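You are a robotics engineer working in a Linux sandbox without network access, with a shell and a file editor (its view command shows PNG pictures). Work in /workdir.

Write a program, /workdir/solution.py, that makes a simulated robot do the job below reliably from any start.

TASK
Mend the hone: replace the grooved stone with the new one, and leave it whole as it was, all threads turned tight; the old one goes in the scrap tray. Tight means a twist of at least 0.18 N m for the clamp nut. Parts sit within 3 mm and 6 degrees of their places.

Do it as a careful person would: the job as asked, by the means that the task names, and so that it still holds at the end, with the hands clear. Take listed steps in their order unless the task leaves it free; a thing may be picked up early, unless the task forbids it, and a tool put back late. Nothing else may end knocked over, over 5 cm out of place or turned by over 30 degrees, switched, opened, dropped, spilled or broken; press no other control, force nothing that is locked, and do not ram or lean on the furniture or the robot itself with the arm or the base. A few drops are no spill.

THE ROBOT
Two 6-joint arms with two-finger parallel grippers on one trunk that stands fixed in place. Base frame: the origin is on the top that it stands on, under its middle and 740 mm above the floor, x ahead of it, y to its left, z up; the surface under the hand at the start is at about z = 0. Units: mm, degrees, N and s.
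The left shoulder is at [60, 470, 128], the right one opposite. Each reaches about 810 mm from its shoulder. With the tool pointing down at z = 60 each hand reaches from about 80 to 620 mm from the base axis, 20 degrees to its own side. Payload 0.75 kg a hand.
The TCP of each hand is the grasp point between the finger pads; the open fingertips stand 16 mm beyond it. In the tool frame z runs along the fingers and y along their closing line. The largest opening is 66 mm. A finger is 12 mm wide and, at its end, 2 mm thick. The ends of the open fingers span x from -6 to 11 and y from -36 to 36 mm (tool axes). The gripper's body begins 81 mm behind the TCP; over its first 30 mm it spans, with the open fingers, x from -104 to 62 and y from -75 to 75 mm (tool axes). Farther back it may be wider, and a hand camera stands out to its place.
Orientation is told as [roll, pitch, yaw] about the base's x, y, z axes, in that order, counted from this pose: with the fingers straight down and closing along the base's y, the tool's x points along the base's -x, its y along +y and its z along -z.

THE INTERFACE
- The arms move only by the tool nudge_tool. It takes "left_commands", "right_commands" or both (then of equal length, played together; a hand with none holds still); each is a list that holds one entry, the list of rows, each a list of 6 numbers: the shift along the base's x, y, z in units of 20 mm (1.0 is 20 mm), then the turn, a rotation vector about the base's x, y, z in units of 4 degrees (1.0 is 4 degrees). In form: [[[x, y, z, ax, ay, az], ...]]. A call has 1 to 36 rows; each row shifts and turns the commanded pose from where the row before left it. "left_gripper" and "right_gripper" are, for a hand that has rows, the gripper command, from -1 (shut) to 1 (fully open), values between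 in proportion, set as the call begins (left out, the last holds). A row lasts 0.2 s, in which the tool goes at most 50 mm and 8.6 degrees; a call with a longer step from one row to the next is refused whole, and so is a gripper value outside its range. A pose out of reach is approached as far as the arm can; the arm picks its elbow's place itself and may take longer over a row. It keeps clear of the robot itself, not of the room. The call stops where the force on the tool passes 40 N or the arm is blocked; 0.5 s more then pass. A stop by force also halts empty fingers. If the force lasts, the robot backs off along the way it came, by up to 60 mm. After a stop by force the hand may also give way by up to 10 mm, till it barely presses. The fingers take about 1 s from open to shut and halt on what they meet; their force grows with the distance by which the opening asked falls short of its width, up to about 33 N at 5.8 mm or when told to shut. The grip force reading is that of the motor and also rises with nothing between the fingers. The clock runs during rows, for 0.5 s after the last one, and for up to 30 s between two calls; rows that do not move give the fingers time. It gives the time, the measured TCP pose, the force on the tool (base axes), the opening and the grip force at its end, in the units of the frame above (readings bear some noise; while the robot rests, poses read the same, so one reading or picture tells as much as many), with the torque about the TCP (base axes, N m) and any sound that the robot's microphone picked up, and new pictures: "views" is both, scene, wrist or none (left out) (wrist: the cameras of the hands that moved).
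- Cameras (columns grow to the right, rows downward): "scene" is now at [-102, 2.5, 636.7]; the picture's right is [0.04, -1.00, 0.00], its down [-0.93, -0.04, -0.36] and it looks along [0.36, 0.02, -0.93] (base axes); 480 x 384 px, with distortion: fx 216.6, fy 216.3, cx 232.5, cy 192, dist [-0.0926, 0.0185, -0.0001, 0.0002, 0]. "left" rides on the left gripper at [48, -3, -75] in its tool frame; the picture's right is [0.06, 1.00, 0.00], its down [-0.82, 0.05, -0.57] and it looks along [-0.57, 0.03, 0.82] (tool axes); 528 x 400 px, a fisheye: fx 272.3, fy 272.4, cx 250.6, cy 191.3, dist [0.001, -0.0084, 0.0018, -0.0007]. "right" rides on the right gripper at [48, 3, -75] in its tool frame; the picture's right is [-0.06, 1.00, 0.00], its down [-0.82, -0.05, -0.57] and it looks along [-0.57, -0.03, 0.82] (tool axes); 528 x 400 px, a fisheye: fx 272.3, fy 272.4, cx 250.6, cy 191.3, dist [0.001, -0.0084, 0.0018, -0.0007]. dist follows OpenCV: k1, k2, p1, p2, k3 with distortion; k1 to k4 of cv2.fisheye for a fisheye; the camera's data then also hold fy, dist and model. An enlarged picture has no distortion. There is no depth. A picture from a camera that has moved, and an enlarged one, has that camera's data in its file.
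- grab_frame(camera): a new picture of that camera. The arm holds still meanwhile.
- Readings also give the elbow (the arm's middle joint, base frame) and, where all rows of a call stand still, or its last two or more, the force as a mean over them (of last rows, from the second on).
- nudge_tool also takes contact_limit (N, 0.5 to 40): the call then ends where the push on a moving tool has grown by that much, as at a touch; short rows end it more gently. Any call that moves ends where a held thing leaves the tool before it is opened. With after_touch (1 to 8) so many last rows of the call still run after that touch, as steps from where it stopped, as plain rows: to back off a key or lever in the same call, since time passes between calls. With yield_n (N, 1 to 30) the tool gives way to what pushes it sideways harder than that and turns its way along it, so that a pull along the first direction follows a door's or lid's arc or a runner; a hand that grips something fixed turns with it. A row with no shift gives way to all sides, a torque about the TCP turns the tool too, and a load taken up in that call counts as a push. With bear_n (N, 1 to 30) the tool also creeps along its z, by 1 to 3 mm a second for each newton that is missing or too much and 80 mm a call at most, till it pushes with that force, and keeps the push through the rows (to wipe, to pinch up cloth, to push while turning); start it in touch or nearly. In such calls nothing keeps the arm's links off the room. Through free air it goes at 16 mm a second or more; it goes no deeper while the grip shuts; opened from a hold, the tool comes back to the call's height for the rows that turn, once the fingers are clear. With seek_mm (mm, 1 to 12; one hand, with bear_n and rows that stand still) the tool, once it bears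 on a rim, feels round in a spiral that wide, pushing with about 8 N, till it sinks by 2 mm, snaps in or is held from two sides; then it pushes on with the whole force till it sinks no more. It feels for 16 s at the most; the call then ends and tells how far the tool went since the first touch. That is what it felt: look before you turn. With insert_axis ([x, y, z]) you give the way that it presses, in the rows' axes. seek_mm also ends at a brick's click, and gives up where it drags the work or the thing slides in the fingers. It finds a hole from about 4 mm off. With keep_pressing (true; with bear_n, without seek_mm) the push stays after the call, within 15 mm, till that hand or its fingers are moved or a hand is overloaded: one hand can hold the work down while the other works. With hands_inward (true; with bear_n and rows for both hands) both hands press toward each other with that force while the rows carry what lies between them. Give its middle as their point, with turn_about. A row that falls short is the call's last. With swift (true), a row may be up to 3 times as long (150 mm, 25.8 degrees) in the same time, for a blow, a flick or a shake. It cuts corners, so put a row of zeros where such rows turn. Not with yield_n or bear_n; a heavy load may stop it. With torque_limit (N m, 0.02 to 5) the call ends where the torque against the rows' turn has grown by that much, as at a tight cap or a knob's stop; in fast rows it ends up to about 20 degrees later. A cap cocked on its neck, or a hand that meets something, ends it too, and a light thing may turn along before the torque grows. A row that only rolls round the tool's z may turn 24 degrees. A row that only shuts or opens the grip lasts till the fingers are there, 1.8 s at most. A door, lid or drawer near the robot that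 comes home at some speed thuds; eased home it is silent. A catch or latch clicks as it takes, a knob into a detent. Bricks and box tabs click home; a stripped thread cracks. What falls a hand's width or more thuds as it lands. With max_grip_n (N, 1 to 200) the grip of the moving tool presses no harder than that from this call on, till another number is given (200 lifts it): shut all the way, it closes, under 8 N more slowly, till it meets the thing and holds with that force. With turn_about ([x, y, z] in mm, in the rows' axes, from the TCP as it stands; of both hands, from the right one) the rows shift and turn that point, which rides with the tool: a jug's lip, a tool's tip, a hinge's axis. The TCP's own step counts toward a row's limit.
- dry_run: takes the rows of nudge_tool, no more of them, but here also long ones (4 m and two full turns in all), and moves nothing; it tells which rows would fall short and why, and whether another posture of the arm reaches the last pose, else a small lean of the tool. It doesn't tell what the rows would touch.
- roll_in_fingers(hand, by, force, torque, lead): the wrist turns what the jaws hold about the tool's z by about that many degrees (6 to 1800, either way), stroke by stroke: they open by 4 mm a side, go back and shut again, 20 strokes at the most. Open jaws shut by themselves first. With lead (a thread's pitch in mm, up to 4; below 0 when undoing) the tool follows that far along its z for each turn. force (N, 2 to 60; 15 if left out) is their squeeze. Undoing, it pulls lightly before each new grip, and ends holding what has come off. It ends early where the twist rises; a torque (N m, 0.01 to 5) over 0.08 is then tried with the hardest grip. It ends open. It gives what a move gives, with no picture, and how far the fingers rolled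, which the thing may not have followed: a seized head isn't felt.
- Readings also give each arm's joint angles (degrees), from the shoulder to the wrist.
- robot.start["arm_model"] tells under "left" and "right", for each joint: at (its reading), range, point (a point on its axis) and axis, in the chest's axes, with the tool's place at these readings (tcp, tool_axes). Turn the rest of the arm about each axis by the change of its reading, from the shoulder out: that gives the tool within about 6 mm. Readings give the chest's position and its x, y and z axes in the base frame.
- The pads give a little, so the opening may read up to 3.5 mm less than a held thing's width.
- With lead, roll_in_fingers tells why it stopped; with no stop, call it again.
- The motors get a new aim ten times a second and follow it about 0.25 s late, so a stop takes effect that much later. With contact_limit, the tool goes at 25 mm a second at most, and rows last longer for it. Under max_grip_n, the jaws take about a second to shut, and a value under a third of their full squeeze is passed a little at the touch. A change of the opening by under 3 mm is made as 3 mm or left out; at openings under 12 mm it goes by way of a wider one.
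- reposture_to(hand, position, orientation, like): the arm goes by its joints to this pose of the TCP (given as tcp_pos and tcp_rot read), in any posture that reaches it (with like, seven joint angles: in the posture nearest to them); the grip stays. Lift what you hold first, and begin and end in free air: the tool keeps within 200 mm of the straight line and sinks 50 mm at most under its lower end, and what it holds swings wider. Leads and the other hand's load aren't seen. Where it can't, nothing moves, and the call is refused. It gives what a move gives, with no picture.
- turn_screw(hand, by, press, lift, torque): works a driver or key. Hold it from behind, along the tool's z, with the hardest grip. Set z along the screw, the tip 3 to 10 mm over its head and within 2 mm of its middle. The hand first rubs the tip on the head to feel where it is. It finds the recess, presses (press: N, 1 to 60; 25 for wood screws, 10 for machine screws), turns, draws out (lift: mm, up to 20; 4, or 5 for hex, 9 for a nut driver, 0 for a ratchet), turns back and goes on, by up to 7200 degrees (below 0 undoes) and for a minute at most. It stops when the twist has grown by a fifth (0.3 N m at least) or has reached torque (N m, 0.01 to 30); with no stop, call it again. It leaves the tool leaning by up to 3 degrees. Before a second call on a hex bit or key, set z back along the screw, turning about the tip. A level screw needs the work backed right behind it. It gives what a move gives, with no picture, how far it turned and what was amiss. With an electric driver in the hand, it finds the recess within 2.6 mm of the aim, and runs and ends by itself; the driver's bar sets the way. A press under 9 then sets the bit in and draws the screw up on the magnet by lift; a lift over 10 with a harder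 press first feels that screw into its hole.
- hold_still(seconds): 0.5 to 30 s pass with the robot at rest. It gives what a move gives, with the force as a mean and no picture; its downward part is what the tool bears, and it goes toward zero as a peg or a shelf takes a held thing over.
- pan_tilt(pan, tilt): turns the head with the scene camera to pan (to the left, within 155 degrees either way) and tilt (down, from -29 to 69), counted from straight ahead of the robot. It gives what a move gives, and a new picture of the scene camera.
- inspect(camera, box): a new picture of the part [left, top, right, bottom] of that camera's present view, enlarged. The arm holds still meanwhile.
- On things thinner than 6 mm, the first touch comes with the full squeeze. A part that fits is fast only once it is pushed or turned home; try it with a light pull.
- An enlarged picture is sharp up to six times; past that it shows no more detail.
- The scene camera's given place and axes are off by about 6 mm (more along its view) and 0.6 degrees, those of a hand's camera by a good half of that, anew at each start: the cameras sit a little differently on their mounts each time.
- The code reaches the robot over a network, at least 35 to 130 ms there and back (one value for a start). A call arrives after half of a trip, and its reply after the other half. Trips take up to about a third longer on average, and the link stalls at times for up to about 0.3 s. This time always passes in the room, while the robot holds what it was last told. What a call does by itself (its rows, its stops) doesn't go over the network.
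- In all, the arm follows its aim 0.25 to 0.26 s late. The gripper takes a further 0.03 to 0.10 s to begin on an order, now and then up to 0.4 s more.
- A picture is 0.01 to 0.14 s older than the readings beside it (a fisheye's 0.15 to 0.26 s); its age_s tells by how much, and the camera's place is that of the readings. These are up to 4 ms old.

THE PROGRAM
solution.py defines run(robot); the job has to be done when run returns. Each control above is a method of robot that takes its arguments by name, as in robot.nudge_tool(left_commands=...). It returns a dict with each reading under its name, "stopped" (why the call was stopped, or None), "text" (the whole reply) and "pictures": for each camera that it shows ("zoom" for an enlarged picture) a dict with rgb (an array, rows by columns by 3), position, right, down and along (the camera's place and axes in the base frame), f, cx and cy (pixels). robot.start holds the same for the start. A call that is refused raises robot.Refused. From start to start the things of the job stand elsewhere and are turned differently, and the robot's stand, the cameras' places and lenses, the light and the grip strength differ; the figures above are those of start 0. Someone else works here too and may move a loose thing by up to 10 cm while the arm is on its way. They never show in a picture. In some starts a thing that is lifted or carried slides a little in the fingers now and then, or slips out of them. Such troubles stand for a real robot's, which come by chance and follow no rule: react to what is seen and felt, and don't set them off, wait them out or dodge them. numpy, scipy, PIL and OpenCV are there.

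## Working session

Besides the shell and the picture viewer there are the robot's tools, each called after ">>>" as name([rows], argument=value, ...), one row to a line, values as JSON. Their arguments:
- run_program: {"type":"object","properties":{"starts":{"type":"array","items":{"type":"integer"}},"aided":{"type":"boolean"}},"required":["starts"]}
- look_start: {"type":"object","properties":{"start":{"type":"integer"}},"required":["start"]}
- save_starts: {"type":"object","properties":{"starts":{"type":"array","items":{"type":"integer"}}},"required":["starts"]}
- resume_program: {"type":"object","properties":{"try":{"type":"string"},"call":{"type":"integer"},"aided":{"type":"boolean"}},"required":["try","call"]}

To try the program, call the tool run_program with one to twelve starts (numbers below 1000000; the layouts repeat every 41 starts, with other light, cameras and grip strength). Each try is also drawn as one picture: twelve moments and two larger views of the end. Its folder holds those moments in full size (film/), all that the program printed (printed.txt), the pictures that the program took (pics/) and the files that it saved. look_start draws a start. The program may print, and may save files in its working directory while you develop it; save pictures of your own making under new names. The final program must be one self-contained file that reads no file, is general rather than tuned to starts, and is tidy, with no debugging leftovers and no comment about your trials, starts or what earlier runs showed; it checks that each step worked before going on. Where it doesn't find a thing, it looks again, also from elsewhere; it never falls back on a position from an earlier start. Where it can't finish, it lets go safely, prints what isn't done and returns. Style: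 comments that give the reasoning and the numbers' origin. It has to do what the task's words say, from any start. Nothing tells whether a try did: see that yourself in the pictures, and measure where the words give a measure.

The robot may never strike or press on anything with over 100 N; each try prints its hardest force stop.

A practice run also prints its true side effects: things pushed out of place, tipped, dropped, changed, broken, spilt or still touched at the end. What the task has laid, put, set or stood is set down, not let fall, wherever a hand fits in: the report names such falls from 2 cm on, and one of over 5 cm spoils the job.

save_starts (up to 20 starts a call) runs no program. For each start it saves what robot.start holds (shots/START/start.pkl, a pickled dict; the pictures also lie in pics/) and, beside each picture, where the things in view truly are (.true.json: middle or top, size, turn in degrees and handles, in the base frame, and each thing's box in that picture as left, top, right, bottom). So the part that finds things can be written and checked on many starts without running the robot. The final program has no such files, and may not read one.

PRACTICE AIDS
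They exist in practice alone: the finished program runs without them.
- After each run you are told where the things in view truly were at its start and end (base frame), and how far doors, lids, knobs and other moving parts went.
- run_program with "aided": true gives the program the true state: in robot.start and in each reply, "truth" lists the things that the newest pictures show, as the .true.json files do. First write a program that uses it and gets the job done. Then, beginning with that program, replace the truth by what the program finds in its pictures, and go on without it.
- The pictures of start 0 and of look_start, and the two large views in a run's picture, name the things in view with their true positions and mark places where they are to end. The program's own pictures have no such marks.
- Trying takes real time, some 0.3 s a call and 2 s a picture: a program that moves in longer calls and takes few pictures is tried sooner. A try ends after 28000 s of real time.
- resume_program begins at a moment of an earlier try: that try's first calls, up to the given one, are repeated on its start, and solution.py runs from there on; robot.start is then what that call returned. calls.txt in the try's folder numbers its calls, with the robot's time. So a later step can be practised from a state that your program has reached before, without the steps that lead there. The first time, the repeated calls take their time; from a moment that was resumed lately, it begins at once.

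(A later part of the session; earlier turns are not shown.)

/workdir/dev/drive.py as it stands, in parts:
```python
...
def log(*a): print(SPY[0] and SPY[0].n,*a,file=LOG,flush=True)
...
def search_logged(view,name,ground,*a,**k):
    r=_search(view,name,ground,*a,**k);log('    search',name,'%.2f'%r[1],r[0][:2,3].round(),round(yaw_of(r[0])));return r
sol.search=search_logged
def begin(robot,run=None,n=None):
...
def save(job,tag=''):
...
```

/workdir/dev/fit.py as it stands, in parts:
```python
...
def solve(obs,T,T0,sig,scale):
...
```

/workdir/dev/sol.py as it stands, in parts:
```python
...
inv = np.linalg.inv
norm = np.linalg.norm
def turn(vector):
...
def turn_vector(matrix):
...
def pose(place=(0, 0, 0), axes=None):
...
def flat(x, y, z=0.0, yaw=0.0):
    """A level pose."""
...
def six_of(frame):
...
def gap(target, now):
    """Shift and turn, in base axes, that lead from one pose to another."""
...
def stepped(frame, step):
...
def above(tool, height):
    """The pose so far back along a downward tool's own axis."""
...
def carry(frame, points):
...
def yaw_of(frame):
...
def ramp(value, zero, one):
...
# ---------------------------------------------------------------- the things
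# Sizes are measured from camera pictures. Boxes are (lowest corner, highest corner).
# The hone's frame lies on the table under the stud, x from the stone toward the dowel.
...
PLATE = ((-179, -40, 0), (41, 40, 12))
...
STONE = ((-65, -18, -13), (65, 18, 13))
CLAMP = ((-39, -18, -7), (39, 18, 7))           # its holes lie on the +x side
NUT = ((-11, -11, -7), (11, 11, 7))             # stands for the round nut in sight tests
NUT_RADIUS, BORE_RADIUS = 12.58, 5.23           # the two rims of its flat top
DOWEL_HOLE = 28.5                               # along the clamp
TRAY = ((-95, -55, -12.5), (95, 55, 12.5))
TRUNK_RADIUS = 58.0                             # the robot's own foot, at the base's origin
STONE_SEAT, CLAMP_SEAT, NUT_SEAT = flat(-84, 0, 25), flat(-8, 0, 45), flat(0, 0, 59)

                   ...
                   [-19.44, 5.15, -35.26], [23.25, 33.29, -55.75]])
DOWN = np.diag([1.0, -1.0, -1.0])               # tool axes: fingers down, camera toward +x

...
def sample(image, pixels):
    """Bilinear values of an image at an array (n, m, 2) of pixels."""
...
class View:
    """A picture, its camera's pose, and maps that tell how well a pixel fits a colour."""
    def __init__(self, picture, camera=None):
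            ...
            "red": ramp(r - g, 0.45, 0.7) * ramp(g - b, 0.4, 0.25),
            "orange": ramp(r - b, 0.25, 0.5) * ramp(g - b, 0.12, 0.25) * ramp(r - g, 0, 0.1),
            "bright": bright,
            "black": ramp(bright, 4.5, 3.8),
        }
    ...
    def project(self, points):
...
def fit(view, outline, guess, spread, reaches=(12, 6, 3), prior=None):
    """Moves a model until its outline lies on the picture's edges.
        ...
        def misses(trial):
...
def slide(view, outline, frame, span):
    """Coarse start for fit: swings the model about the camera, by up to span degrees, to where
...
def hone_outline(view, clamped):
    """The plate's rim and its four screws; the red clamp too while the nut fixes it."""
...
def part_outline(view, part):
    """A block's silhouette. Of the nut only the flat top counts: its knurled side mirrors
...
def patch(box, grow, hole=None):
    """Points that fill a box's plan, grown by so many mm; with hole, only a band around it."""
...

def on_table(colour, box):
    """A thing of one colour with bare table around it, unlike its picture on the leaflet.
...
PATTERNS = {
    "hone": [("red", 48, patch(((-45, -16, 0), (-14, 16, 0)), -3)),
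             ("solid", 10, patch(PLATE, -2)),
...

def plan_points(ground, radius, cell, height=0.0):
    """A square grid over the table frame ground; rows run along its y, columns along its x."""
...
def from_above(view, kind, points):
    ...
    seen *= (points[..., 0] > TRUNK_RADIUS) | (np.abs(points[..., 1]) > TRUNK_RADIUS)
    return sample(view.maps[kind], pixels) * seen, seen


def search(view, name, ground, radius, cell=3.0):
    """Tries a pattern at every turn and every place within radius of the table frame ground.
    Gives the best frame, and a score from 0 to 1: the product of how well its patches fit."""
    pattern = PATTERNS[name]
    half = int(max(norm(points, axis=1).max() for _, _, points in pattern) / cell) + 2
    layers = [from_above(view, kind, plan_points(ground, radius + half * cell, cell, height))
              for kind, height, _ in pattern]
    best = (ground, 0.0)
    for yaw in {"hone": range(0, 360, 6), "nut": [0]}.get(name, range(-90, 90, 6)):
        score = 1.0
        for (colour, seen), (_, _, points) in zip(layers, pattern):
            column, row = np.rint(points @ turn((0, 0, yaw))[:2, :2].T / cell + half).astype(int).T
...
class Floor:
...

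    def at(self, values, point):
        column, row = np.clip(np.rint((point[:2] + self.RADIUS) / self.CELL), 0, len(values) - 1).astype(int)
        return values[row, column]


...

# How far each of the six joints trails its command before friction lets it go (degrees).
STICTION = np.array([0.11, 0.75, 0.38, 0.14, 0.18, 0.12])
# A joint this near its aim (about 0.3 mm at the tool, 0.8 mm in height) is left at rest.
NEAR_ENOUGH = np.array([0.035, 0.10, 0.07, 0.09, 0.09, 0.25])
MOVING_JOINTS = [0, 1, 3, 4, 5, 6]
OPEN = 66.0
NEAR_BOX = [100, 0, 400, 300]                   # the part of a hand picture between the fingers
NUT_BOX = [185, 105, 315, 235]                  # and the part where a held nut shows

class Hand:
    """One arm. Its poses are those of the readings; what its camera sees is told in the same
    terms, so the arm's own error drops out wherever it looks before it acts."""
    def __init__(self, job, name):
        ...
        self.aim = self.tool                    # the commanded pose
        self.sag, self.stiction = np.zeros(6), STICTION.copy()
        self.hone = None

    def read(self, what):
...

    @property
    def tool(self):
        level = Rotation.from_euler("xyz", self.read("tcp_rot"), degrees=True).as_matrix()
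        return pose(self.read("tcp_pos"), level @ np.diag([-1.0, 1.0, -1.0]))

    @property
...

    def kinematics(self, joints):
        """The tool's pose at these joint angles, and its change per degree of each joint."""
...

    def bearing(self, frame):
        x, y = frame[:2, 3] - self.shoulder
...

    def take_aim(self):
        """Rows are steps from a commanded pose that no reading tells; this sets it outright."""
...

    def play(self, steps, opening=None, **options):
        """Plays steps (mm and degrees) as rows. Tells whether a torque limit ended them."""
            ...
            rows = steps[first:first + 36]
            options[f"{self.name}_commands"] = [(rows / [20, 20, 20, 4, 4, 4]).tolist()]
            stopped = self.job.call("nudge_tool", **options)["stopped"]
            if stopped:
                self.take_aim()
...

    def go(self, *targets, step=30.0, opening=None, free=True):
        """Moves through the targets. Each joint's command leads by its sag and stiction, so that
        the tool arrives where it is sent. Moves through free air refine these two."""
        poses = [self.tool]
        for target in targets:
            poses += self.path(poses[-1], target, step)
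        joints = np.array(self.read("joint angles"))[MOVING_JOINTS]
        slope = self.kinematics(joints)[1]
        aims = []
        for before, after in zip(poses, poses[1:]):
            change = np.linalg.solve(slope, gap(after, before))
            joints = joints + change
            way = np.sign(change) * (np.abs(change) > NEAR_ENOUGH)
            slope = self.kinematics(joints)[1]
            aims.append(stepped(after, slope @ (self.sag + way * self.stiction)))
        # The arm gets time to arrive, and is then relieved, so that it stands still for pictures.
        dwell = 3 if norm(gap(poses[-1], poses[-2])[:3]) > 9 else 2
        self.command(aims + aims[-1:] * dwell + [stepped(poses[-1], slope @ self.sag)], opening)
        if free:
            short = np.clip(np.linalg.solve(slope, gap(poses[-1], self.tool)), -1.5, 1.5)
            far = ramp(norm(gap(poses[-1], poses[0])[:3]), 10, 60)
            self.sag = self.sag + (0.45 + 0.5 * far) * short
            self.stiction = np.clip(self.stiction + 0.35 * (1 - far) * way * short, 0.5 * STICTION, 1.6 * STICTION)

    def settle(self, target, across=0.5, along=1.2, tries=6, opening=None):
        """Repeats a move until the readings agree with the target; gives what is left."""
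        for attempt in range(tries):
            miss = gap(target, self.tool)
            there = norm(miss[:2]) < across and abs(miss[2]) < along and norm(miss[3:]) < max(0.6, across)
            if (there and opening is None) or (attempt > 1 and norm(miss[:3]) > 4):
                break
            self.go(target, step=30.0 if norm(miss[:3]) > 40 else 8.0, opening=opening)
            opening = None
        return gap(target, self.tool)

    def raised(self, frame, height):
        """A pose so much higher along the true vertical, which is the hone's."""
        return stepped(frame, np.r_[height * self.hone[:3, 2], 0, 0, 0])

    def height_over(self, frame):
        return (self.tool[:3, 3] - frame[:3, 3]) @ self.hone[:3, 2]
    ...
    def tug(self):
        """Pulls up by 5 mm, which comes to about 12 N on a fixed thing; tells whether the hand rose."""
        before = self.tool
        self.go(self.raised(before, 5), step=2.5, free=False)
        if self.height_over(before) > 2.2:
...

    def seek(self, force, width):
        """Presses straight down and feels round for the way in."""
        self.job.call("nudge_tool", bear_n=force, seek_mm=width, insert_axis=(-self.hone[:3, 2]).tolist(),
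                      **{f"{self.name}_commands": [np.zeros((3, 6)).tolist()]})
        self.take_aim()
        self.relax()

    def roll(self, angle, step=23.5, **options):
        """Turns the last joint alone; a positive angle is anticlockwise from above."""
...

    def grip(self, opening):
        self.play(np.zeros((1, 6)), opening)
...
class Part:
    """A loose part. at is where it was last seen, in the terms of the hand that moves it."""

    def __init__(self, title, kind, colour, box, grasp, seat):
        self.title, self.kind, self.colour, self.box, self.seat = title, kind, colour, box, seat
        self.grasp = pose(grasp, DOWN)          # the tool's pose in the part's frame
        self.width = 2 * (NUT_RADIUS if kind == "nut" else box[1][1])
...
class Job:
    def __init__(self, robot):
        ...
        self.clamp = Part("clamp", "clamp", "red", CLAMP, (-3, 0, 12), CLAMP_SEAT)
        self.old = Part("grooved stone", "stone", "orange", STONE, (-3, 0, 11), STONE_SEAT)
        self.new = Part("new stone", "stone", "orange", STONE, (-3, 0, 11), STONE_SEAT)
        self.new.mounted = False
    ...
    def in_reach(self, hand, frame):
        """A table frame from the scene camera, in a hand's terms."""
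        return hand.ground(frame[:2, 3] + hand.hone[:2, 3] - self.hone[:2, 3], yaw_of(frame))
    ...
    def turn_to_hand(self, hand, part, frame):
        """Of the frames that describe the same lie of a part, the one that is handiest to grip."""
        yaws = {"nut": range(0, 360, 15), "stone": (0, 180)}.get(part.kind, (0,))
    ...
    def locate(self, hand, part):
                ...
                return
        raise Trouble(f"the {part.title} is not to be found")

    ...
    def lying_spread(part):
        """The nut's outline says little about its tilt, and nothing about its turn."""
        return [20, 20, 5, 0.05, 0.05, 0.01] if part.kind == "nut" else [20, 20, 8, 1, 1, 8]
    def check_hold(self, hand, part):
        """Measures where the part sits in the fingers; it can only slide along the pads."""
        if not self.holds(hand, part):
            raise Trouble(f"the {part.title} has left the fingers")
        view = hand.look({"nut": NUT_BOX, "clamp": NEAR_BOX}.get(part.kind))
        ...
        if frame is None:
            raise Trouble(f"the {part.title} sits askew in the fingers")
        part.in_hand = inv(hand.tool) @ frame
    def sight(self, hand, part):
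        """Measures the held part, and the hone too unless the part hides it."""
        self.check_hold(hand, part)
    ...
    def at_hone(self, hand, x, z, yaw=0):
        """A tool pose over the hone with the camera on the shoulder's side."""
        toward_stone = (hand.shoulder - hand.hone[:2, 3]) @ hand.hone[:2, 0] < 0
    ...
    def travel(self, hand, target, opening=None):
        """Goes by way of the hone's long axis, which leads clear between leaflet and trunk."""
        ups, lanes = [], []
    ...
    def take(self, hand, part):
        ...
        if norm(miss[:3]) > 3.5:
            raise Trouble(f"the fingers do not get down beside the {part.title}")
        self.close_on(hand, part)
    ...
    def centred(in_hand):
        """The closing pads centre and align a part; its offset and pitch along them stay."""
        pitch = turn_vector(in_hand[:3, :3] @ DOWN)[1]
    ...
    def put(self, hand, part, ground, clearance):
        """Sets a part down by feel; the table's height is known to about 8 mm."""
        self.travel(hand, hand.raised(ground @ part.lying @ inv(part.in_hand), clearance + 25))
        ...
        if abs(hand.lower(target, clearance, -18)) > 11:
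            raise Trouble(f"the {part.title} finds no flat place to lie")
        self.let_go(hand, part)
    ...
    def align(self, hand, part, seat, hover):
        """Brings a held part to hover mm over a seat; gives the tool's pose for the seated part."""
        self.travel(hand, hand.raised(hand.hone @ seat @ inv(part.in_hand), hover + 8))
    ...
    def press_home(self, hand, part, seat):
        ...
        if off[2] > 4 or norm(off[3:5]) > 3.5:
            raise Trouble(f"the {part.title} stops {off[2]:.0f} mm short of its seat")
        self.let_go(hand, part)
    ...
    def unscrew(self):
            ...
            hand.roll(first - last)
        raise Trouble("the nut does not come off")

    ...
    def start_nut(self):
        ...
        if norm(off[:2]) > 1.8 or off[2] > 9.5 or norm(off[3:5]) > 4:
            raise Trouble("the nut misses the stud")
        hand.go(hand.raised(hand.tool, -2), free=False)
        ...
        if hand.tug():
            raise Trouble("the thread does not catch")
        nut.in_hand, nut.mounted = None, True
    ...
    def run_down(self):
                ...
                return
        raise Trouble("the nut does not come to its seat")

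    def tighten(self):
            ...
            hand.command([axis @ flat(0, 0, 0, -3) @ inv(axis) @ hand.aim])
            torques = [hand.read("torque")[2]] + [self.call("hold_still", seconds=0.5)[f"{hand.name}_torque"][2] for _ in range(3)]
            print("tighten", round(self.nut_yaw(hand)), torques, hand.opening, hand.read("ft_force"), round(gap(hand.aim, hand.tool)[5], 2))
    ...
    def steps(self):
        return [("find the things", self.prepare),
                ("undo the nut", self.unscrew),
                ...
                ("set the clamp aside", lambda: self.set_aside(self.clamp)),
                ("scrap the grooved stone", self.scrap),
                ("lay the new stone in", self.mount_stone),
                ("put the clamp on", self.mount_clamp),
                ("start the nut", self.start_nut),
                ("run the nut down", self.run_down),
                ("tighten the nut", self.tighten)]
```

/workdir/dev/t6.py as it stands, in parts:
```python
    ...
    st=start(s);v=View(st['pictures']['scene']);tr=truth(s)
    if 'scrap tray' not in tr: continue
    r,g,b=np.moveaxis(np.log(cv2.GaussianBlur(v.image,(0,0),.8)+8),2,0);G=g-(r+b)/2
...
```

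```bash
cd /workdir; cp -r src src_v1; python3 - <<'E'
import re
p='src/20_model.py';s=open(p).read()
s=s.replace('''TRUNK_RADIUS = 58.0                             # the robot's own foot, at the base's origin
''','''TRAY_FLOOR = 4.0
TRUNK_RADIUS = 58.0                             # the robot's own foot, at the base's origin
LEAFLET_LEAN = 0.5                              # it leans back by so much per mm of height
''')
s=s.replace('''DOWN = np.diag''','''# The gripper's lowest parts over the fingers form a cross: bracket, camera and finger rail.
GRIPPER_BODY = np.array([[-104, 0, -81], [-70, 0, -81], [-35, 0, -81], [66, 0, -65],
                         [0, 75, -81], [0, 40, -81], [0, -40, -81], [0, -75, -81]])
DOWN = np.diag''')
open(p,'w').write(s)

p='src/30_view.py';s=open(p).read()
s=s.replace('''            "orange": ramp(r - b, 0.25, 0.5) * ramp(g - b, 0.12, 0.25) * ramp(r - g, 0, 0.1),
''','''            # r - b is 0.8 to 1.0 on the new stone and 0.3 to 0.55 on the worn one.
            "orange": ramp(r - b, 0.5, 0.7) * ramp(g - b, 0.25, 0.4),
            "brown": ramp(r - b, 0.12, 0.25) * ramp(r - b, 0.75, 0.6) * ramp(r - g, 0, 0.07) * ramp(g - b, 0.05, 0.13),
''')
open(p,'w').write(s)

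p='src/35_search.py';s=open(p).read()
a=s.index('def on_table');b=s.index('def plan_points')
s=s[:a]+'''def ringed(colour, box, around="table"):
    """A thing of one colour with bare table around it, unlike its picture on the leaflet.
    A slanted view smears the outline by about half the thing's height."""
    height = box[1][2]
    return [(colour, height, patch(box, -1)), (around, height, patch(box, height + 14, height + 2))]


# A pattern is the turns worth trying and a list of (colour map, height, points of the plan).
HALF_TURN = range(-90, 90, 6)
HONE_PATTERN = range(0, 360, 6), [("red", 48, patch(((-45, -16, 0), (-14, 16, 0)), -3)),
                                  ("solid", 10, patch(PLATE, -2)), ("table", 10, patch(PLATE, 24, 8))]
TRAY_PATTERN = HALF_TURN, ringed("solid", TRAY) + [("unstained", 4, patch(TRAY, -22))]


def part_pattern(part, on_table=True):
    around = "table" if on_table else "not " + part.colour
    if part.kind == "nut":
        return [0], [(part.colour, 14, patch(NUT, -2)), (around, 14, patch(NUT, 22, 12))]
    return HALF_TURN, ringed(part.colour, part.box, around)


'''+s[b:]
s=s.replace('"unstained"','"pale"')
s=s.replace('''    return sample(view.maps[kind], pixels) * seen, seen
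''','''    values = sample(view.maps[kind.split()[-1]], pixels)
    return (1 - values if kind.startswith("not ") else values) * seen, seen
''')
s=s.replace('def search(view, name, ground, radius, cell=3.0):','def search(view, pattern, ground, radius, cell=3.0):')
s=s.replace('''    pattern = PATTERNS[name]
''','''    yaws, patches = pattern
''')
s=s.replace('for _, _, points in pattern) / cell','for _, _, points in patches) / cell').replace('for kind, height, _ in pattern]','for kind, height, _ in patches]')
s=s.replace('''    for yaw in {"hone": range(0, 360, 6), "nut": [0]}.get(name, range(-90, 90, 6)):''','    for yaw in yaws:').replace('zip(layers, pattern)','zip(layers, patches)')
s=s.replace('''    def at(self, values, point):
        column, row = np.clip(np.rint((point[:2] + self.RADIUS) / self.CELL), 0, len(values) - 1).astype(int)
        return values[row, column]
''','''    def leaflet_room(self, low):
        """Each cell's distance from the leaflet: whatever is large, not known to be low, and
        ahead of the arms' feet."""
        x, y = np.moveaxis(self.points[..., :2], 2, 0)
        covered = ~(self.bare | low) & (x > 190) & (np.abs(y) < 420)
        return self.room(cv2.morphologyEx(covered.astype(np.uint8), cv2.MORPH_OPEN, np.ones((9, 9))) == 0)

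    def at(self, values, points):
        cells = np.rint((points[..., :2] + self.RADIUS) / self.CELL)
        column, row = np.clip(cells, 0, len(values) - 1).astype(int).T
        return values[row, column]
''')
open(p,'w').write(s)

p='src/40_hand.py';s=open(p).read()
a=s.index('# How far each of the six');b=s.index('# A joint this near')
s=s[:a]+s[b:]
s=s.replace('''class Hand:
''','''def joint_lag(reach):
    """By how many degrees each joint's command must lead its angle, as measured on these arms: a
    steady part against gravity, and a part against friction along the way the joint turns.
    Both grow with the tool's distance from the shoulder."""
    return (np.array([0, 0.05 - 0.0023 * reach, -0.52, 0, 0, 0]),
            np.array([0.0003 * reach, 0.2 + 0.0014 * reach, 0.35, 0.14, 0.18, 0.12]))


class Hand:
''')
s=s.replace('''        self.sag, self.stiction = np.zeros(6), STICTION.copy()
        self.hone = None
''','''        self.friction = np.ones(6)              # each joint's, relative to joint_lag
        self.hone = None                        # the hone's frame as this hand's camera sees it
''')
s=s.replace('''    def bearing(self, frame):''','''    def reach(self, frame):
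        return norm(frame[:2, 3] - self.shoulder)

    def bearing(self, frame):''')
a=s.index('    def take_aim');b=s.index('    def play')
s=s[:a]+'''    def reaches(self, target):
        """Whether the arm gets down to a pose from above without meeting the robot itself."""
        poses = [self.tool] + self.path(self.tool, above(target, 80), 200) + [target]
        rows = [gap(after, before) / ROW_UNITS for before, after in zip(poses, poses[1:])]
        return "fall short" not in self.robot.dry_run(**self.rows(rows[-36:]))["text"]

    def rows(self, rows):
        return {f"{self.name}_commands": [np.array(rows).tolist()]}

    def take_aim(self):
        """Rows are steps from a commanded pose that no reading tells; this sets it outright."""
        self.aim = self.tool
        try:
            self.job.call("reposture_to", hand=self.name, position=self.read("tcp_pos"),
                          orientation=self.read("tcp_rot"), like=self.read("joint angles"))
        except Trouble:
            # Close to the trunk this is refused; the command then lies about as far off as at rest.
            slope = self.kinematics(self.joints)[1]
            self.aim = stepped(self.tool, slope @ joint_lag(self.reach(self.tool))[0])

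'''+s[b:]
s=s.replace('''            options[f"{self.name}_commands"] = [(rows / [20, 20, 20, 4, 4, 4]).tolist()]
            stopped = self.job.call("nudge_tool", **options)["stopped"]
''','''            stopped = self.job.call("nudge_tool", **self.rows(rows / ROW_UNITS), **options)["stopped"]
''')
s=s.replace('''OPEN = 66.0
''','''ROW_UNITS = np.array([20, 20, 20, 4, 4, 4])
OPEN = 66.0
''')
s=s.replace('''    def kinematics(self''','''    @property
    def joints(self):
        return np.array(self.read("joint angles"))[MOVING_JOINTS]

    def kinematics(self''')
a=s.index('    def go(');b=s.index('    def raised')
s=s[:a]+'''    def go(self, *targets, step=30.0, opening=None, free=True):
        """Moves through the targets. Each joint's command leads by its lag, so that the tool
        arrives where it is sent. A move through free air learns from what it misses."""
        poses = [self.tool]
        for target in targets:
            poses += self.path(poses[-1], target, step)
        joints = stuck = self.joints
        slope = self.kinematics(joints)[1]
        way, aims = np.zeros(6), []
        for before, after in zip(poses, poses[1:]):
            joints = joints + np.linalg.solve(slope, gap(after, before))
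            turns = np.abs(joints - stuck) > NEAR_ENOUGH
            way, stuck = np.where(turns, np.sign(joints - stuck), way), np.where(turns, joints, stuck)
            slope = self.kinematics(joints)[1]
            sag, friction = joint_lag(self.reach(after))
            aims.append(stepped(after, slope @ (sag + way * friction * self.friction)))
        # The arm gets time to arrive, and is then relieved, so that it stands still for pictures.
        dwell = 3 if norm(gap(poses[-1], poses[0])[:3]) > 9 else 2
        self.command(aims + aims[-1:] * dwell + [stepped(poses[-1], slope @ sag)], opening)
        if free and "out of reach" not in self.job.readings["text"]:
            miss = np.clip(gap(poses[-1], self.tool), [-6] * 3 + [-1.5] * 3, [6] * 3 + [1.5] * 3)
            far = ramp(norm(gap(poses[-1], poses[0])[:3]), 10, 60)
            self.aim = stepped(self.aim, -(0.45 + 0.25 * far) * miss)
            short = way * np.linalg.solve(slope, miss) / friction
            self.friction = np.clip(self.friction + 0.3 * (1 - far) * short, 0.6, 1.4)

    def settle(self, target, across=0.5, along=1.2, tries=6, opening=None):
        """Repeats a move until the readings agree with the target, or something is in the way.
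        Gives the distance that is left."""
        left = np.inf
        for _ in range(tries):
            miss = gap(target, self.tool)
            there = norm(miss[:2]) < across and abs(miss[2]) < along and norm(miss[3:]) < max(0.6, across)
            if (there and opening is None) or norm(miss[:3]) > max(4, 0.85 * left):
                break
            left = norm(miss[:3])
            self.go(target, step=30.0 if left > 40 else 8.0, opening=opening)
            opening = None
        return norm(gap(target, self.tool)[:3])

'''+s[b:]
s=s.replace('''        """Pulls up by 5 mm, which comes to about 12 N on a fixed thing; tells whether the hand rose."""''','''        """Pulls up by 6 mm, which comes to about 14 N on a fixed thing; tells whether the hand rose."""''')
s=s.replace('self.raised(before, 5), step=2.5','self.raised(before, 6), step=3').replace('> 2.2:','> 2:')
a=s.index('    def seek');b=s.index('    def roll')
s=s[:a]+'''    def seek(self, force, width):
        """Presses straight down and feels round for the way in. Afterwards take_aim is due."""
        self.job.call("nudge_tool", bear_n=force, seek_mm=width, insert_axis=(-self.hone[:3, 2]).tolist(),
                      **self.rows(np.zeros((3, 6))))

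'''+s[b:]
s=s.replace('''    def grip(self, opening):''','''    def swing(self, point, angles):
        """Turns the commanded pose about the true vertical through a point of the tool."""
        axis = pose(carry(self.aim, point), self.hone[:3, :3])
        self.command([axis @ flat(0, 0, 0, angle) @ inv(axis) @ self.aim for angle in angles])

    def grip(self, opening):''')
open(p,'w').write(s)
E
cat > src/50_job.py <<'E'
# ---------------------------------------------------------------- the job

class Part:
    """A loose part. at is where it was last seen, in the terms of the hand that moves it."""

    def __init__(self, title, kind, colour, box, grasp, seat):
        self.title, self.kind, self.colour, self.box, self.seat = title, kind, colour, box, seat
        self.grasp = pose(grasp, DOWN)          # the tool's pose in the part's frame
        self.width = 2 * (NUT_RADIUS if kind == "nut" else box[1][1])
        self.lying = pose((0, 0, box[1][2]))    # its frame over that of the table under it
        self.hand = None
        self.at = None
        self.in_hand = None                     # its pose in the tool's frame while it is held
        self.mounted = True                     # whether it sits in the hone


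CARRY_HEIGHT = 102.0                            # of the tool; a held stone clears the stud by 15 mm
ROOMY_REACH = 195.0                             # nearer than 175 mm the gripper meets its own shoulder
FOUND = 0.35                                    # true matches score 0.6 and more, false ones under 0.2
PITCH = 1.25                                    # of the stud's thread
NUT_TRAVEL = 8.0                                # from the nut's seat to the end of the thread
NUT_OPENING = 38.0
AIMED_TORQUE = 0.30                             # N m: the 0.18 asked, 0.04 of wrist friction, and a margin
ATTEMPTS = 5


class Job:
    def __init__(self, robot):
        self.robot, self.readings = robot, robot.start
        self.hands = [Hand(self, "left"), Hand(self, "right")]
        self.floor = Floor()
        # The fingertips, 16 mm beyond the tool's point, stay 3 mm over what nut and clamp lie on.
        self.nut = Part("nut", "nut", "grey", NUT, (0, 0, 12), NUT_SEAT)
        self.clamp = Part("clamp", "clamp", "red", CLAMP, (-3, 0, 12), CLAMP_SEAT)
        self.old = Part("grooved stone", "stone", "brown", STONE, (-3, 0, 11), STONE_SEAT)
        self.new = Part("new stone", "stone", "orange", STONE, (-3, 0, 11), STONE_SEAT)
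        self.new.mounted = False
        self.parts = [self.nut, self.clamp, self.old, self.new]

    def call(self, name, **arguments):
        try:
            self.readings = getattr(self.robot, name)(**arguments)
        except self.robot.Refused as refusal:
            raise Trouble(f"{name} was refused ({refusal})") from None
        return self.readings

    # ------------------------------------------------------------ looking

    def scene(self):
        view = View(self.robot.grab_frame(camera="scene")["pictures"]["scene"])
        self.floor.update(view)
        return view

    def find(self, title, pattern, view=None):
        """Searches the whole table with the scene camera, turning the head if need be."""
        for pan in (None, 25, -25, 0):
            if pan is not None:
                self.call("pan_tilt", pan=pan, tilt=68 - abs(pan) / 3)
            frame, score = search(view if view and pan is None else self.scene(), pattern, flat(150, 0), 480, 4.0)
            if score > FOUND:
                return frame
        raise Trouble(f"the {title} is not to be seen")

    def survey(self):
        for hand in self.hands:
            # The leaflet is 270 mm tall; the hands leave the camera's view over it.
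            hand.go(pose(np.r_[hand.tool[:2, 3], 320], hand.tool[:3, :3]), free=False)
            hand.go(self.rest_pose(hand, 320), free=False)
            hand.take_aim()
        view = self.scene()
        self.hone = self.find("hone", HONE_PATTERN, view)
        self.tray = self.find("scrap tray", TRAY_PATTERN, view)
        self.new.at = self.find(self.new.title, part_pattern(self.new), view)
        self.leaflet_room = self.floor.leaflet_room(
            self.floor.within(self.hone, PLATE, 30) | self.floor.within(self.tray, TRAY, 25)
            | self.floor.within(self.new.at, STONE, 25))
        self.near, self.far = sorted(self.hands, key=lambda hand: hand.reach(self.tray))
        for part in self.parts:
            part.hand = self.far if part is self.new else self.near

    def in_reach(self, hand, frame):
        """A table frame from the scene camera, in a hand's terms."""
        return hand.ground(frame[:2, 3] + hand.hone[:2, 3] - self.hone[:2, 3], yaw_of(frame))

    def fit_hone(self, hand, view, clamped=False, coarse=False):
        outline = hone_outline(view, clamped)
        guess = slide(view, outline, hand.hone, 6) if coarse else hand.hone
        tilt = 6 if clamped else 0.05           # the plate alone is too flat to tell its tilt
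        frame, share = fit(view, outline, guess, [20, 20, 20, tilt, tilt, 6], (14, 8, 4, 3), hand.hone)
        if share > 0.6:
            hand.hone = frame
        return share > 0.6

    def meet_hone(self, hand, x, heights):
        """Lets a hand measure the hone, ever closer to the posture in which it will work there."""
        hand.hone = self.hone
        self.travel(hand, self.at_hone(hand, x, 150))
        if not hand.calibrate():
            raise Trouble(f"the {hand.name} camera does not make out its fingers")
        view = hand.look()
        hand.hone = search(view, HONE_PATTERN, hand.hone, 60)[0]
        seen = self.fit_hone(hand, view, clamped=True, coarse=True)
        for z in heights:
            if not seen:
                break
            hand.go(self.at_hone(hand, x, z))
            seen = self.fit_hone(hand, hand.look(), clamped=True)
        if not seen:
            hand.hone = self.hone
            raise Trouble(f"the {hand.name} camera does not make out the hone")

    def fit_part(self, view, part, guess, spread):
        outline = part_outline(view, part)
        reaches = (36, 20, 10, 6) if view.lens["f"] > 800 else (14, 8, 4, 3)
        frame, share = fit(view, outline, guess, spread, reaches)
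        if share < 0.75:
            other = fit(view, outline, slide(view, outline, guess, 7), spread, reaches, guess)
            frame, share = max((frame, share), other, key=lambda result: result[1])
        return frame if share > 0.55 else None

    def turn_to_hand(self, part, frame):
        """Of the frames that describe the same lie of a part, the one that is handiest to grip."""
        hand = part.hand
        yaws = {"nut": range(0, 360, 15), "stone": (0, 180)}.get(part.kind, (0,))
        usual = hand.twist(self.at_hone(hand, 0, 0))

        def cost(choice):
            tool = choice @ part.grasp
            return abs(hand.twist(tool) - usual) + 200 * (not self.headroom(hand, tool))
        return min((frame @ flat(0, 0, 0, yaw) for yaw in yaws), key=cost)

    def look_for(self, part, place):
        """Looks down on a place with the part's hand; tells whether the part lies about there."""
        hand = part.hand
        ground = hand.ground(place[:2, 3], yaw_of(place))
        over = self.turn_to_hand(part, ground @ part.lying)
        self.travel(hand, hand.drawn_out(over @ pose((0, 0, 110 - part.lying[2, 3]), DOWN), ROOMY_REACH), OPEN)
        view = hand.look()
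        found, score = search(view, part_pattern(part), ground, 130, 2.5)
        if score < FOUND:
            return False
        frame = self.fit_part(view, part, found @ part.lying, self.lying_spread(part))
        if frame is None:
            return False
        if part.kind == "clamp":
            ends = carry(frame, [[(DOWEL_HOLE, 0, 5), (-DOWEL_HOLE, 0, 5)]])
            holed, plain = sample(view.image[..., 0], view.project(ends))[0]
            frame = frame @ flat(0, 0, 0, 180 * (holed > plain))
        part.at = self.turn_to_hand(part, frame)
        return True

    def locate(self, part):
        """Finds a loose part: about where it was last seen, or else anywhere on the table."""
        if self.look_for(part, part.at):
            return
        self.rest(part.hand)
        if not self.look_for(part, self.in_reach(part.hand, self.find(part.title, part_pattern(part)))):
            raise Trouble(f"the {part.title} is not to be found")

    @staticmethod
    def lying_spread(part):
        """The nut's outline says little about its tilt, and nothing about its turn."""
        return [20, 20, 5, 0.05, 0.05, 0.01] if part.kind == "nut" else [20, 20, 8, 1, 1, 8]

    def measure_hold(self, part):
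        """Measures where the part sits in the fingers; it can only slide along the pads."""
        hand = part.hand
        if not self.holds(part):
            raise Trouble(f"the {part.title} has left the fingers")
        view = hand.look({"nut": NUT_BOX, "clamp": NEAR_BOX}.get(part.kind))
        spread = [8, 1, 4, 0.05, 8, 0.01 if part.kind == "nut" else 0.5]
        frame = self.fit_part(view, part, hand.tool @ part.in_hand, spread)
        if frame is not None:
            part.in_hand = inv(hand.tool) @ frame
        log("    hold", part.title, six_of(part.grasp @ part.in_hand).round(1))
        return frame is not None

    def sight(self, part):
        """Measures the held part, and the hone too unless the part hides it."""
        hand = part.hand
        if not self.measure_hold(part):
            raise Trouble(f"the {part.title} sits askew in the fingers")
        if part.kind != "stone":
            view = hand.look(NEAR_BOX)
            view.held = [(hand.tool @ part.in_hand, part.box)]
            self.fit_hone(hand, view)

    # ------------------------------------------------------------ moving about

    def rest_pose(self, hand, height):
        return flat(hand.shoulder[0] + 190, hand.shoulder[1] - 40 * hand.side, height, 180) @ pose(axes=DOWN)

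    def rest(self, hand):
        if norm(gap(self.rest_pose(hand, 260), hand.tool)[:2]) > 15:
            self.travel(hand, self.rest_pose(hand, 260))

    def at_hone(self, hand, x, z, yaw=0):
        """A tool pose over the hone with the camera on the shoulder's side."""
        toward_stone = (hand.shoulder - hand.hone[:2, 3]) @ hand.hone[:2, 0] < 0
        return hand.hone @ flat(x, 0, z, yaw + 180 * toward_stone) @ pose(axes=DOWN)

    def travel(self, hand, target, opening=None):
        """Goes by way of the hone's long axis, which leads clear between leaflet and trunk."""
        ups, lanes = [], []
        for end in (hand.tool, target):
            ups.append(hand.raised(end, max(hand.hone[2, 3] + CARRY_HEIGHT - end[2, 3], 0)))
            along = np.clip(carry(inv(hand.hone), end[:3, 3])[0], -290, 200)
            lanes.append(pose((*(hand.hone[:2, 3] + along * hand.hone[:2, 0]), ups[-1][2, 3]), end[:3, :3]))
        if norm(target[:2, 3] - hand.tool[:2, 3]) < 130:
            lanes = []
        hand.go(ups[0], *lanes, ups[1], target, opening=opening)

    def headroom(self, hand, tool):
        """Whether at a pose the gripper's body is clear of leaflet and trunk, and the wrist in range."""
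        tool = pose(tool[:3, 3] + self.hone[:3, 3] - hand.hone[:3, 3], tool[:3, :3])
        body = carry(tool, GRIPPER_BODY)
        body[:, 0] -= LEAFLET_LEAN * body[:, 2]
        return (abs(hand.twist(tool)) < 166 and np.abs(carry(tool, (-80, 0, 0))[:2]).max() > TRUNK_RADIUS
                and self.floor.at(self.leaflet_room, body).min() > 15)

    def free_spot(self, hand):
        """A bare piece of table near the hone, well within the arm's reach and off tall things."""
        self.scene()
        places = self.floor.points[..., :2]
        reach = norm(places - hand.shoulder, axis=2)
        allowed = (reach > 230) & (reach < 520) & (norm(places, axis=2) > 150) & (places[..., 0] > 60)
        score = (np.minimum(self.floor.room(self.floor.bare), 70) + 0.4 * np.minimum(self.leaflet_room, 130)
                 + 0.2 * np.minimum(reach, 280) - 0.06 * norm(places - self.hone[:2, 3], axis=2))
        for place in places[allowed][np.argsort(-score[allowed])]:
            ground = self.in_reach(hand, flat(*place, 0, yaw_of(self.hone)))
            if self.headroom(hand, pose(ground[:3, 3] + [0, 0, 19], self.at_hone(hand, 0, 0)[:3, :3])):
                log("    spot", place, self.floor.at(self.floor.room(self.floor.bare), place), self.floor.at(self.leaflet_room, place))
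                self.floor.bare &= norm(places - place, axis=2) > 25
                return ground
        raise Trouble("the table has no free place")

    # ------------------------------------------------------------ taking and putting

    @staticmethod
    def holds(part):
        return abs(part.hand.opening - part.width + 1) < 3     # the pads give by about a millimetre

    def close_on(self, part):
        part.hand.grip(0)
        if not self.holds(part):
            raise Trouble(f"the fingers closed to {part.hand.opening:.0f} mm, not on the {part.title}")

    def approach(self, part):
        """Brings the open hand just over a loose part, following it if it is moved meanwhile."""
        hand = part.hand
        for _ in range(4):
            self.locate(part)
            grasp = part.at @ part.grasp
            if not (self.headroom(hand, grasp) and hand.reaches(hand.drawn_in(grasp, 6))):
                self.draw_clear(part)
                continue
            self.travel(hand, above(grasp, 45))
            hand.settle(above(grasp, 25), across=1.5, along=3)
            frame = self.fit_part(hand.look(), part, part.at, self.lying_spread(part))
            if frame is not None:
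                part.at = frame
                return
        raise Trouble(f"the hand does not get over the {part.title}")

    def draw_clear(self, part):
        """Where an upright gripper has no room, it leans away and drags the part into the open."""
        hand, grasp = part.hand, part.at @ part.grasp
        cramped = hand.reach(grasp) < ROOMY_REACH
        away = grasp[:2, 3] - hand.shoulder if cramped else hand.hone[:2, 3] * [1, 0.5] - grasp[:2, 3]
        away = np.r_[away / norm(away), 0]
        for lean in (6, 12, 18, 24, 30):
            tool = stepped(grasp, np.r_[0, 0, 0, lean * np.cross((0, 0, 1), away)])
            # The lower fingertip must not come nearer to the table than 3 mm.
            tips = carry(inv(part.at) @ tool, [(x, y * (part.width / 2 + 8), 16) for x in (-6, 6) for y in (-1, 1)])
            tool = hand.raised(tool, max(3 + part.box[0][2] - tips[:, 2].min(), 0))
            if self.headroom(hand, tool) and hand.reaches(stepped(tool, np.r_[-6 * away, 0, 0, 0])):
                break
        else:
            raise Trouble(f"the {part.title} lies out of the hand's reach")
        log("    draw clear", lean)
        self.travel(hand, above(tool, 50))
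        hand.settle(above(tool, 30), across=1.5, along=3, opening=part.width + 18)
        hand.settle(tool, across=1.5, tries=3)
        hand.grip(part.width - 2)
        shift = np.r_[55 * away, 0, 0, 0]
        hand.go(stepped(hand.raised(hand.tool, 2), shift), step=6, free=False)
        hand.grip(part.width + 16)
        hand.go(above(hand.tool, 40), step=10)
        part.at = stepped(part.at, shift)

    def take(self, part):
        hand = part.hand
        if part.in_hand is not None:
            return
        if part.mounted:
            self.travel(hand, self.at_hone(hand, (part.seat @ part.grasp)[0, 3], CARRY_HEIGHT), OPEN)
            self.fit_hone(hand, hand.look())
            part.at = hand.hone @ part.seat
            hand.settle(above(part.at @ part.grasp, 25), across=1.0, along=3, opening=part.width + 16)
        else:
            self.approach(part)
        if hand.settle(part.at @ part.grasp, across=0.6, opening=part.width + 16) > 3.5:
            raise Trouble(f"the fingers do not get down beside the {part.title}")
        self.close_on(part)
        part.in_hand, part.mounted = self.centred(inv(hand.tool) @ part.at), False
        hand.go(hand.raised(hand.tool, CARRY_HEIGHT - hand.height_over(hand.hone)), step=6)
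        self.measure_hold(part)

    @staticmethod
    def centred(in_hand):
        """The closing pads centre and align a part; its offset and pitch along them stay."""
        pitch = turn_vector(in_hand[:3, :3] @ DOWN)[1]
        return pose(in_hand[:3, 3] * [1, 0, 1], turn((0, pitch, 0)) @ DOWN)

    def let_go(self, part):
        hand = part.hand
        part.at, part.in_hand = hand.tool @ part.in_hand, None
        hand.grip(part.width + 14)
        hand.go(hand.raised(hand.tool, 35), step=10)

    def put(self, part, ground, clearance):
        """Sets a part down by feel; the table's height is known to about 8 mm."""
        hand = part.hand
        self.travel(hand, hand.raised(ground @ part.lying @ inv(part.in_hand), clearance + 25))
        self.measure_hold(part)
        target = ground @ part.lying @ inv(part.in_hand)
        hand.settle(hand.raised(target, clearance), across=2.0, along=2.0)
        height = hand.lower(target, clearance, -18)
        log("    put at", round(height, 1))
        if not self.holds(part):
            raise Trouble(f"the {part.title} has left the fingers")
        if abs(height) > 11:
            raise Trouble(f"the {part.title} finds no flat place to lie")
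        self.let_go(part)

    def put_down(self, part):
        ground = self.free_spot(part.hand)
        if part.kind != "clamp":
            ground = self.turn_to_hand(part, ground @ part.lying) @ inv(part.lying)
        self.put(part, ground, 12)

    def set_aside(self, part):
        if part is self.nut and part.mounted:
            self.unscrew()
        elif not part.mounted:
            self.locate(part)
            return
        self.take(part)
        self.put_down(part)

    def scrapped(self):
        """Looks whether the grooved stone lies in the tray."""
        self.rest(self.near)
        view = self.scene()
        self.tray = search(view, (HALF_TURN, ringed("solid", TRAY)), self.tray, 130)[0]
        frame, score = search(view, part_pattern(self.old, False), self.tray @ flat(0, 0, 15), 60)
        ends = carry(inv(self.tray) @ frame, [(-60, 0, 0), (60, 0, 0)])
        log("    in tray", round(score, 2), ends.round())
        return score > FOUND and (np.abs(ends[:, :2]) < TRAY[1][:2]).all()

    def scrap(self):
        hand, part = self.near, self.old
        if not part.mounted and self.scrapped():
            return
        self.take(part)
        tray, score = search(self.scene(), TRAY_PATTERN, self.tray, 130)
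        if score < 0.7:
            self.rest(hand)
            tray = self.find("scrap tray", TRAY_PATTERN)
        self.tray = tray
        lying = self.in_reach(hand, tray) @ flat(0, 0, TRAY_FLOOR) @ part.lying
        self.put(part, self.turn_to_hand(part, lying) @ inv(part.lying), 28)
        if not self.scrapped():
            raise Trouble("the grooved stone is not in the tray")

    # ------------------------------------------------------------ mounting

    @staticmethod
    def off_seat(part, seat):
        return six_of(inv(part.hand.hone @ seat) @ part.hand.tool @ part.in_hand)

    def align(self, part, seat, hover):
        """Brings a held part to hover mm over a seat; gives the tool's pose for the seated part."""
        hand = part.hand
        self.travel(hand, hand.raised(hand.hone @ seat @ inv(part.in_hand), hover + 8))
        for _ in range(4):
            before = hand.hone @ seat @ inv(part.in_hand)
            hand.settle(hand.raised(before, hover), across=0.4)
            self.sight(part)
            target = hand.hone @ seat @ inv(part.in_hand)
            if norm(gap(target, before)) < 1.0:
                break
        hand.settle(hand.raised(target, hover), across=0.4)
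        return target

    def press_home(self, part, seat):
        hand = part.hand
        hand.seek(10, 3)
        try:
            self.sight(part)
            off = self.off_seat(part, seat)
        finally:
            hand.take_aim()
            hand.relax()
        log("    off", part.title, off)
        if off[2] > 4 or norm(off[3:5]) > 3.5:
            raise Trouble(f"the {part.title} stops {off[2]:.0f} mm short of its seat")
        self.let_go(part)
        self.check_seat(part, seat)

    def check_seat(self, part, seat):
        """Looks from above whether a part that was let go sits in its place."""
        hand = part.hand
        self.travel(hand, self.at_hone(hand, seat[0, 3], CARRY_HEIGHT), OPEN)
        view = hand.look()
        self.fit_hone(hand, view)
        frame = self.fit_part(view, part, hand.hone @ seat, [8, 8, 8, 1, 5, 5])
        off = np.full(6, np.inf) if frame is None else six_of(inv(hand.hone @ seat) @ frame)
        log("    seen", part.title, off)
        if norm(off[:2]) > 3 or abs(off[2]) > 5 or norm(off[3:]) > 6:
            raise Trouble(f"the {part.title} does not sit in its place")
        part.mounted = True

    def mount_stone(self):
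        hand, part = self.far, self.new
        self.rest(self.near)
        self.take(part)
        seat = min((part.seat @ flat(0, 0, 0, yaw) for yaw in (0, 180)),
                   key=lambda seat: abs(hand.twist(hand.hone @ seat @ part.grasp)))
        # The block's top comes first, 26 mm over the seat; the stone passes it 2 mm clear.
        target = self.align(part, flat(-2, 0) @ seat, 31)
        hand.go(hand.raised(target, 20), step=4)
        hand.settle(hand.raised(hand.hone @ flat(0.5, 0) @ seat @ inv(part.in_hand), 15), tries=3)
        self.press_home(part, seat)

    def mount_clamp(self):
        self.rest(self.far)
        self.take(self.clamp)
        self.align(self.clamp, CLAMP_SEAT, 28)
        self.press_home(self.clamp, CLAMP_SEAT)

    # ------------------------------------------------------------ the nut

    def stroke_range(self):
        """How far the gripper may turn over the stud, each way."""
        ends = []
        for way in (-15, 15):
            yaw = 0
            while abs(yaw) < 165 and self.headroom(self.near, self.at_hone(self.near, 0, 70, yaw + way)):
                yaw += way
            ends.append(yaw)
        return ends

    def nut_yaw(self):
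        """The gripper's turn over the stud, in the terms of at_hone."""
        return -yaw_of(inv(self.at_hone(self.near, 0, 0)) @ self.near.tool)

    def over_nut(self):
        """Brings the open hand over the nut on its stud, unless it is there already."""
        hand = self.near
        if norm(gap(self.at_hone(hand, 0, 80), hand.tool)[:3]) > 12:
            self.travel(hand, self.at_hone(hand, 0, CARRY_HEIGHT), OPEN)
            self.fit_hone(hand, hand.look())
            hand.settle(self.at_hone(hand, 0, 95), opening=NUT_OPENING)

    def grip_nut(self, rise, yaw, aside=0.0):
        hand = self.near
        hand.roll(yaw - self.nut_yaw())
        hand.settle(self.at_hone(hand, 0, (NUT_SEAT @ self.nut.grasp)[2, 3] + rise, yaw) @ pose((-aside, 0, 0)))
        self.close_on(self.nut)

    def unscrew(self):
        hand, nut = self.near, self.nut
        first, last = self.stroke_range()
        self.over_nut()
        for turned in np.arange(0, 12 * 360, last - first):
            self.grip_nut(min(PITCH * turned / 360, NUT_TRAVEL), first)
            hand.roll(last - first)
            if hand.tug():
                nut.in_hand, nut.mounted = inv(nut.grasp), False
                hand.go(hand.raised(hand.tool, 20), step=5)
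                hand.roll(-last)
                return
            hand.grip(NUT_OPENING)
        raise Trouble("the nut does not come off")

    def start_nut(self):
        hand, nut = self.near, self.nut
        self.take(nut)
        seat = inv(hand.hone) @ self.at_hone(hand, 0, NUT_SEAT[2, 3]) @ pose(axes=DOWN)
        hand.lower(self.align(nut, seat, 14), 14, 2)
        self.sight(nut)
        off = self.off_seat(nut, seat)
        log("    off nut", off)
        if norm(off[:2]) > 1.8 or off[2] > 9.5 or norm(off[3:5]) > 4:
            raise Trouble("the nut misses the stud")
        hand.go(hand.raised(hand.tool, -2), free=False)
        hand.swing(nut.in_hand[:3, 3], np.linspace(0, max(self.stroke_range()[0], -60), 9)[1:])
        if hand.tug():
            raise Trouble("the thread does not catch")
        nut.in_hand, nut.mounted = None, True
        hand.grip(NUT_OPENING)

    def run_down(self):
        hand = self.near
        first, last = self.stroke_range()
        self.over_nut()
        turned = 0
        while turned < 9 * 360:
            self.grip_nut(max(NUT_TRAVEL - PITCH * turned / 360, 0), last)
            snug = hand.roll(first - last, step=12, torque_limit=0.12)
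            turned += last - self.nut_yaw()
            log("    stroke", round(turned), snug, round(hand.height_over(hand.hone), 1), hand.opening)
            hand.relax()
            hand.grip(NUT_OPENING)
            if snug and turned > 4 * 360:
                return
        raise Trouble("the nut does not come to its seat")

    def tighten(self):
        hand = self.near
        self.over_nut()
        # The pads hold best 2.5 mm off the tool's point, where they are widest.
        self.grip_nut(0, min(self.stroke_range()[1], 45), aside=2.5)
        for _ in range(25):
            hand.swing((2.5, 0, 0), [-3])
            torques = [hand.read("torque")[2]]
            torques += [self.call("hold_still", seconds=0.5)[f"{hand.name}_torque"][2] for _ in range(3)]
            log("    tighten", round(self.nut_yaw()), torques, hand.opening)
            if np.mean(torques) > AIMED_TORQUE or not self.holds(self.nut):
                break
        hand.relax()
        hand.grip(NUT_OPENING)
        if np.mean(torques) <= AIMED_TORQUE:
            raise Trouble("the fingers slip before the nut is tight")
        hand.go(hand.raised(hand.tool, 40))
        self.rest(hand)

    # ------------------------------------------------------------ the whole

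    def prepare(self):
        self.survey()
        self.meet_hone(self.far, -81, (120, 90, 66))
        self.rest(self.far)
        self.new.at = self.in_reach(self.far, self.new.at)
        self.meet_hone(self.near, 0, (120, 90))

    def recover(self):
        """After a trouble: eases and lifts the hands, and sets down what they still hold."""
        for hand in self.hands:
            if hand.hone is None or hand.tool[2, 3] > 200 and hand.opening > 40:
                continue
            hand.take_aim()
            hand.relax()
            part = next((part for part in self.parts if part.hand is hand and part.in_hand is not None), None)
            if part is not None and self.holds(part):
                if hand.tug():
                    self.put_down(part)
                    continue
                part.mounted = True
            if part is not None:
                part.at, part.in_hand = hand.tool @ part.in_hand, None
            hand.grip(max(hand.opening + 12, NUT_OPENING))
            hand.go(hand.raised(hand.tool, max(CARRY_HEIGHT - hand.height_over(hand.hone), 0)), step=10)

    def steps(self):
        return [("find the things", self.prepare),
                ("take the nut off", lambda: self.set_aside(self.nut)),
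                ("take the clamp off", lambda: self.set_aside(self.clamp)),
                ("scrap the grooved stone", self.scrap),
                ("lay the new stone in", self.mount_stone),
                ("put the clamp on", self.mount_clamp),
                ("start the nut", self.start_nut),
                ("run the nut down", self.run_down),
                ("tighten the nut", self.tighten)]

    def carry_out(self, title, step):
        """Tries a step until it works; tells whether it did."""
        for attempt in range(ATTEMPTS):
            try:
                if attempt:
                    self.recover()
                step()
                return True
            except Trouble as trouble:
                print(f"{title}: {trouble}", self.robot.n)
        return False
E
python3 - <<'E'
p='/workdir/src/40_hand.py';s=open(p).read()
s=s.replace('''    def bearing(self, frame):''','''    def drawn_in(self, frame, by):
        """A pose so much nearer to the shoulder."""
        inward = (self.shoulder - frame[:2, 3]) / self.reach(frame)
        return stepped(frame, np.r_[by * inward, 0, 0, 0, 0])

    def drawn_out(self, frame, reach):
        return self.drawn_in(frame, min(self.reach(frame) - reach, 0))

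    def bearing(self, frame):''')
open(p,'w').write(s)
p='/workdir/dev/drive.py';s=open(p).read()
s=s.replace("log('    search',name,'%.2f'","log('    search',name[1][0][0],name[1][1][0],'%.2f'")
s+='''
def whole(robot,run=None,n=None,first=0):
    robot,job=begin(robot,run,n)
    for k,(title,step) in list(enumerate(job.steps()))[first:]:
        if not job.carry_out(title,step):
            print('GAVE UP',title);save(job,'gave up');job.scene();job.near.look();job.far.look();return
        save(job,f'{k} {title}')
'''
open(p,'w').write(s)
E
sh build.sh; cat > solution.py <<'E'
import sys; sys.path.insert(0,'/workdir/dev')
from drive import *
def run(robot): whole(robot)
E
python3 -c "
import sys; sys.path.insert(0,'dev')
from sol import *
F=flat(0,0,0,20)@pose(axes=DOWN);G=flat(0,0,0,50)@pose(axes=DOWN);print(-yaw_of(inv(F)@G))"; python3 -m pyflakes dev/sol.py 2>&1 | grep -v "'log'" | head
```

```text
29.999999999999996
python3.13: No module named pyflakes
```

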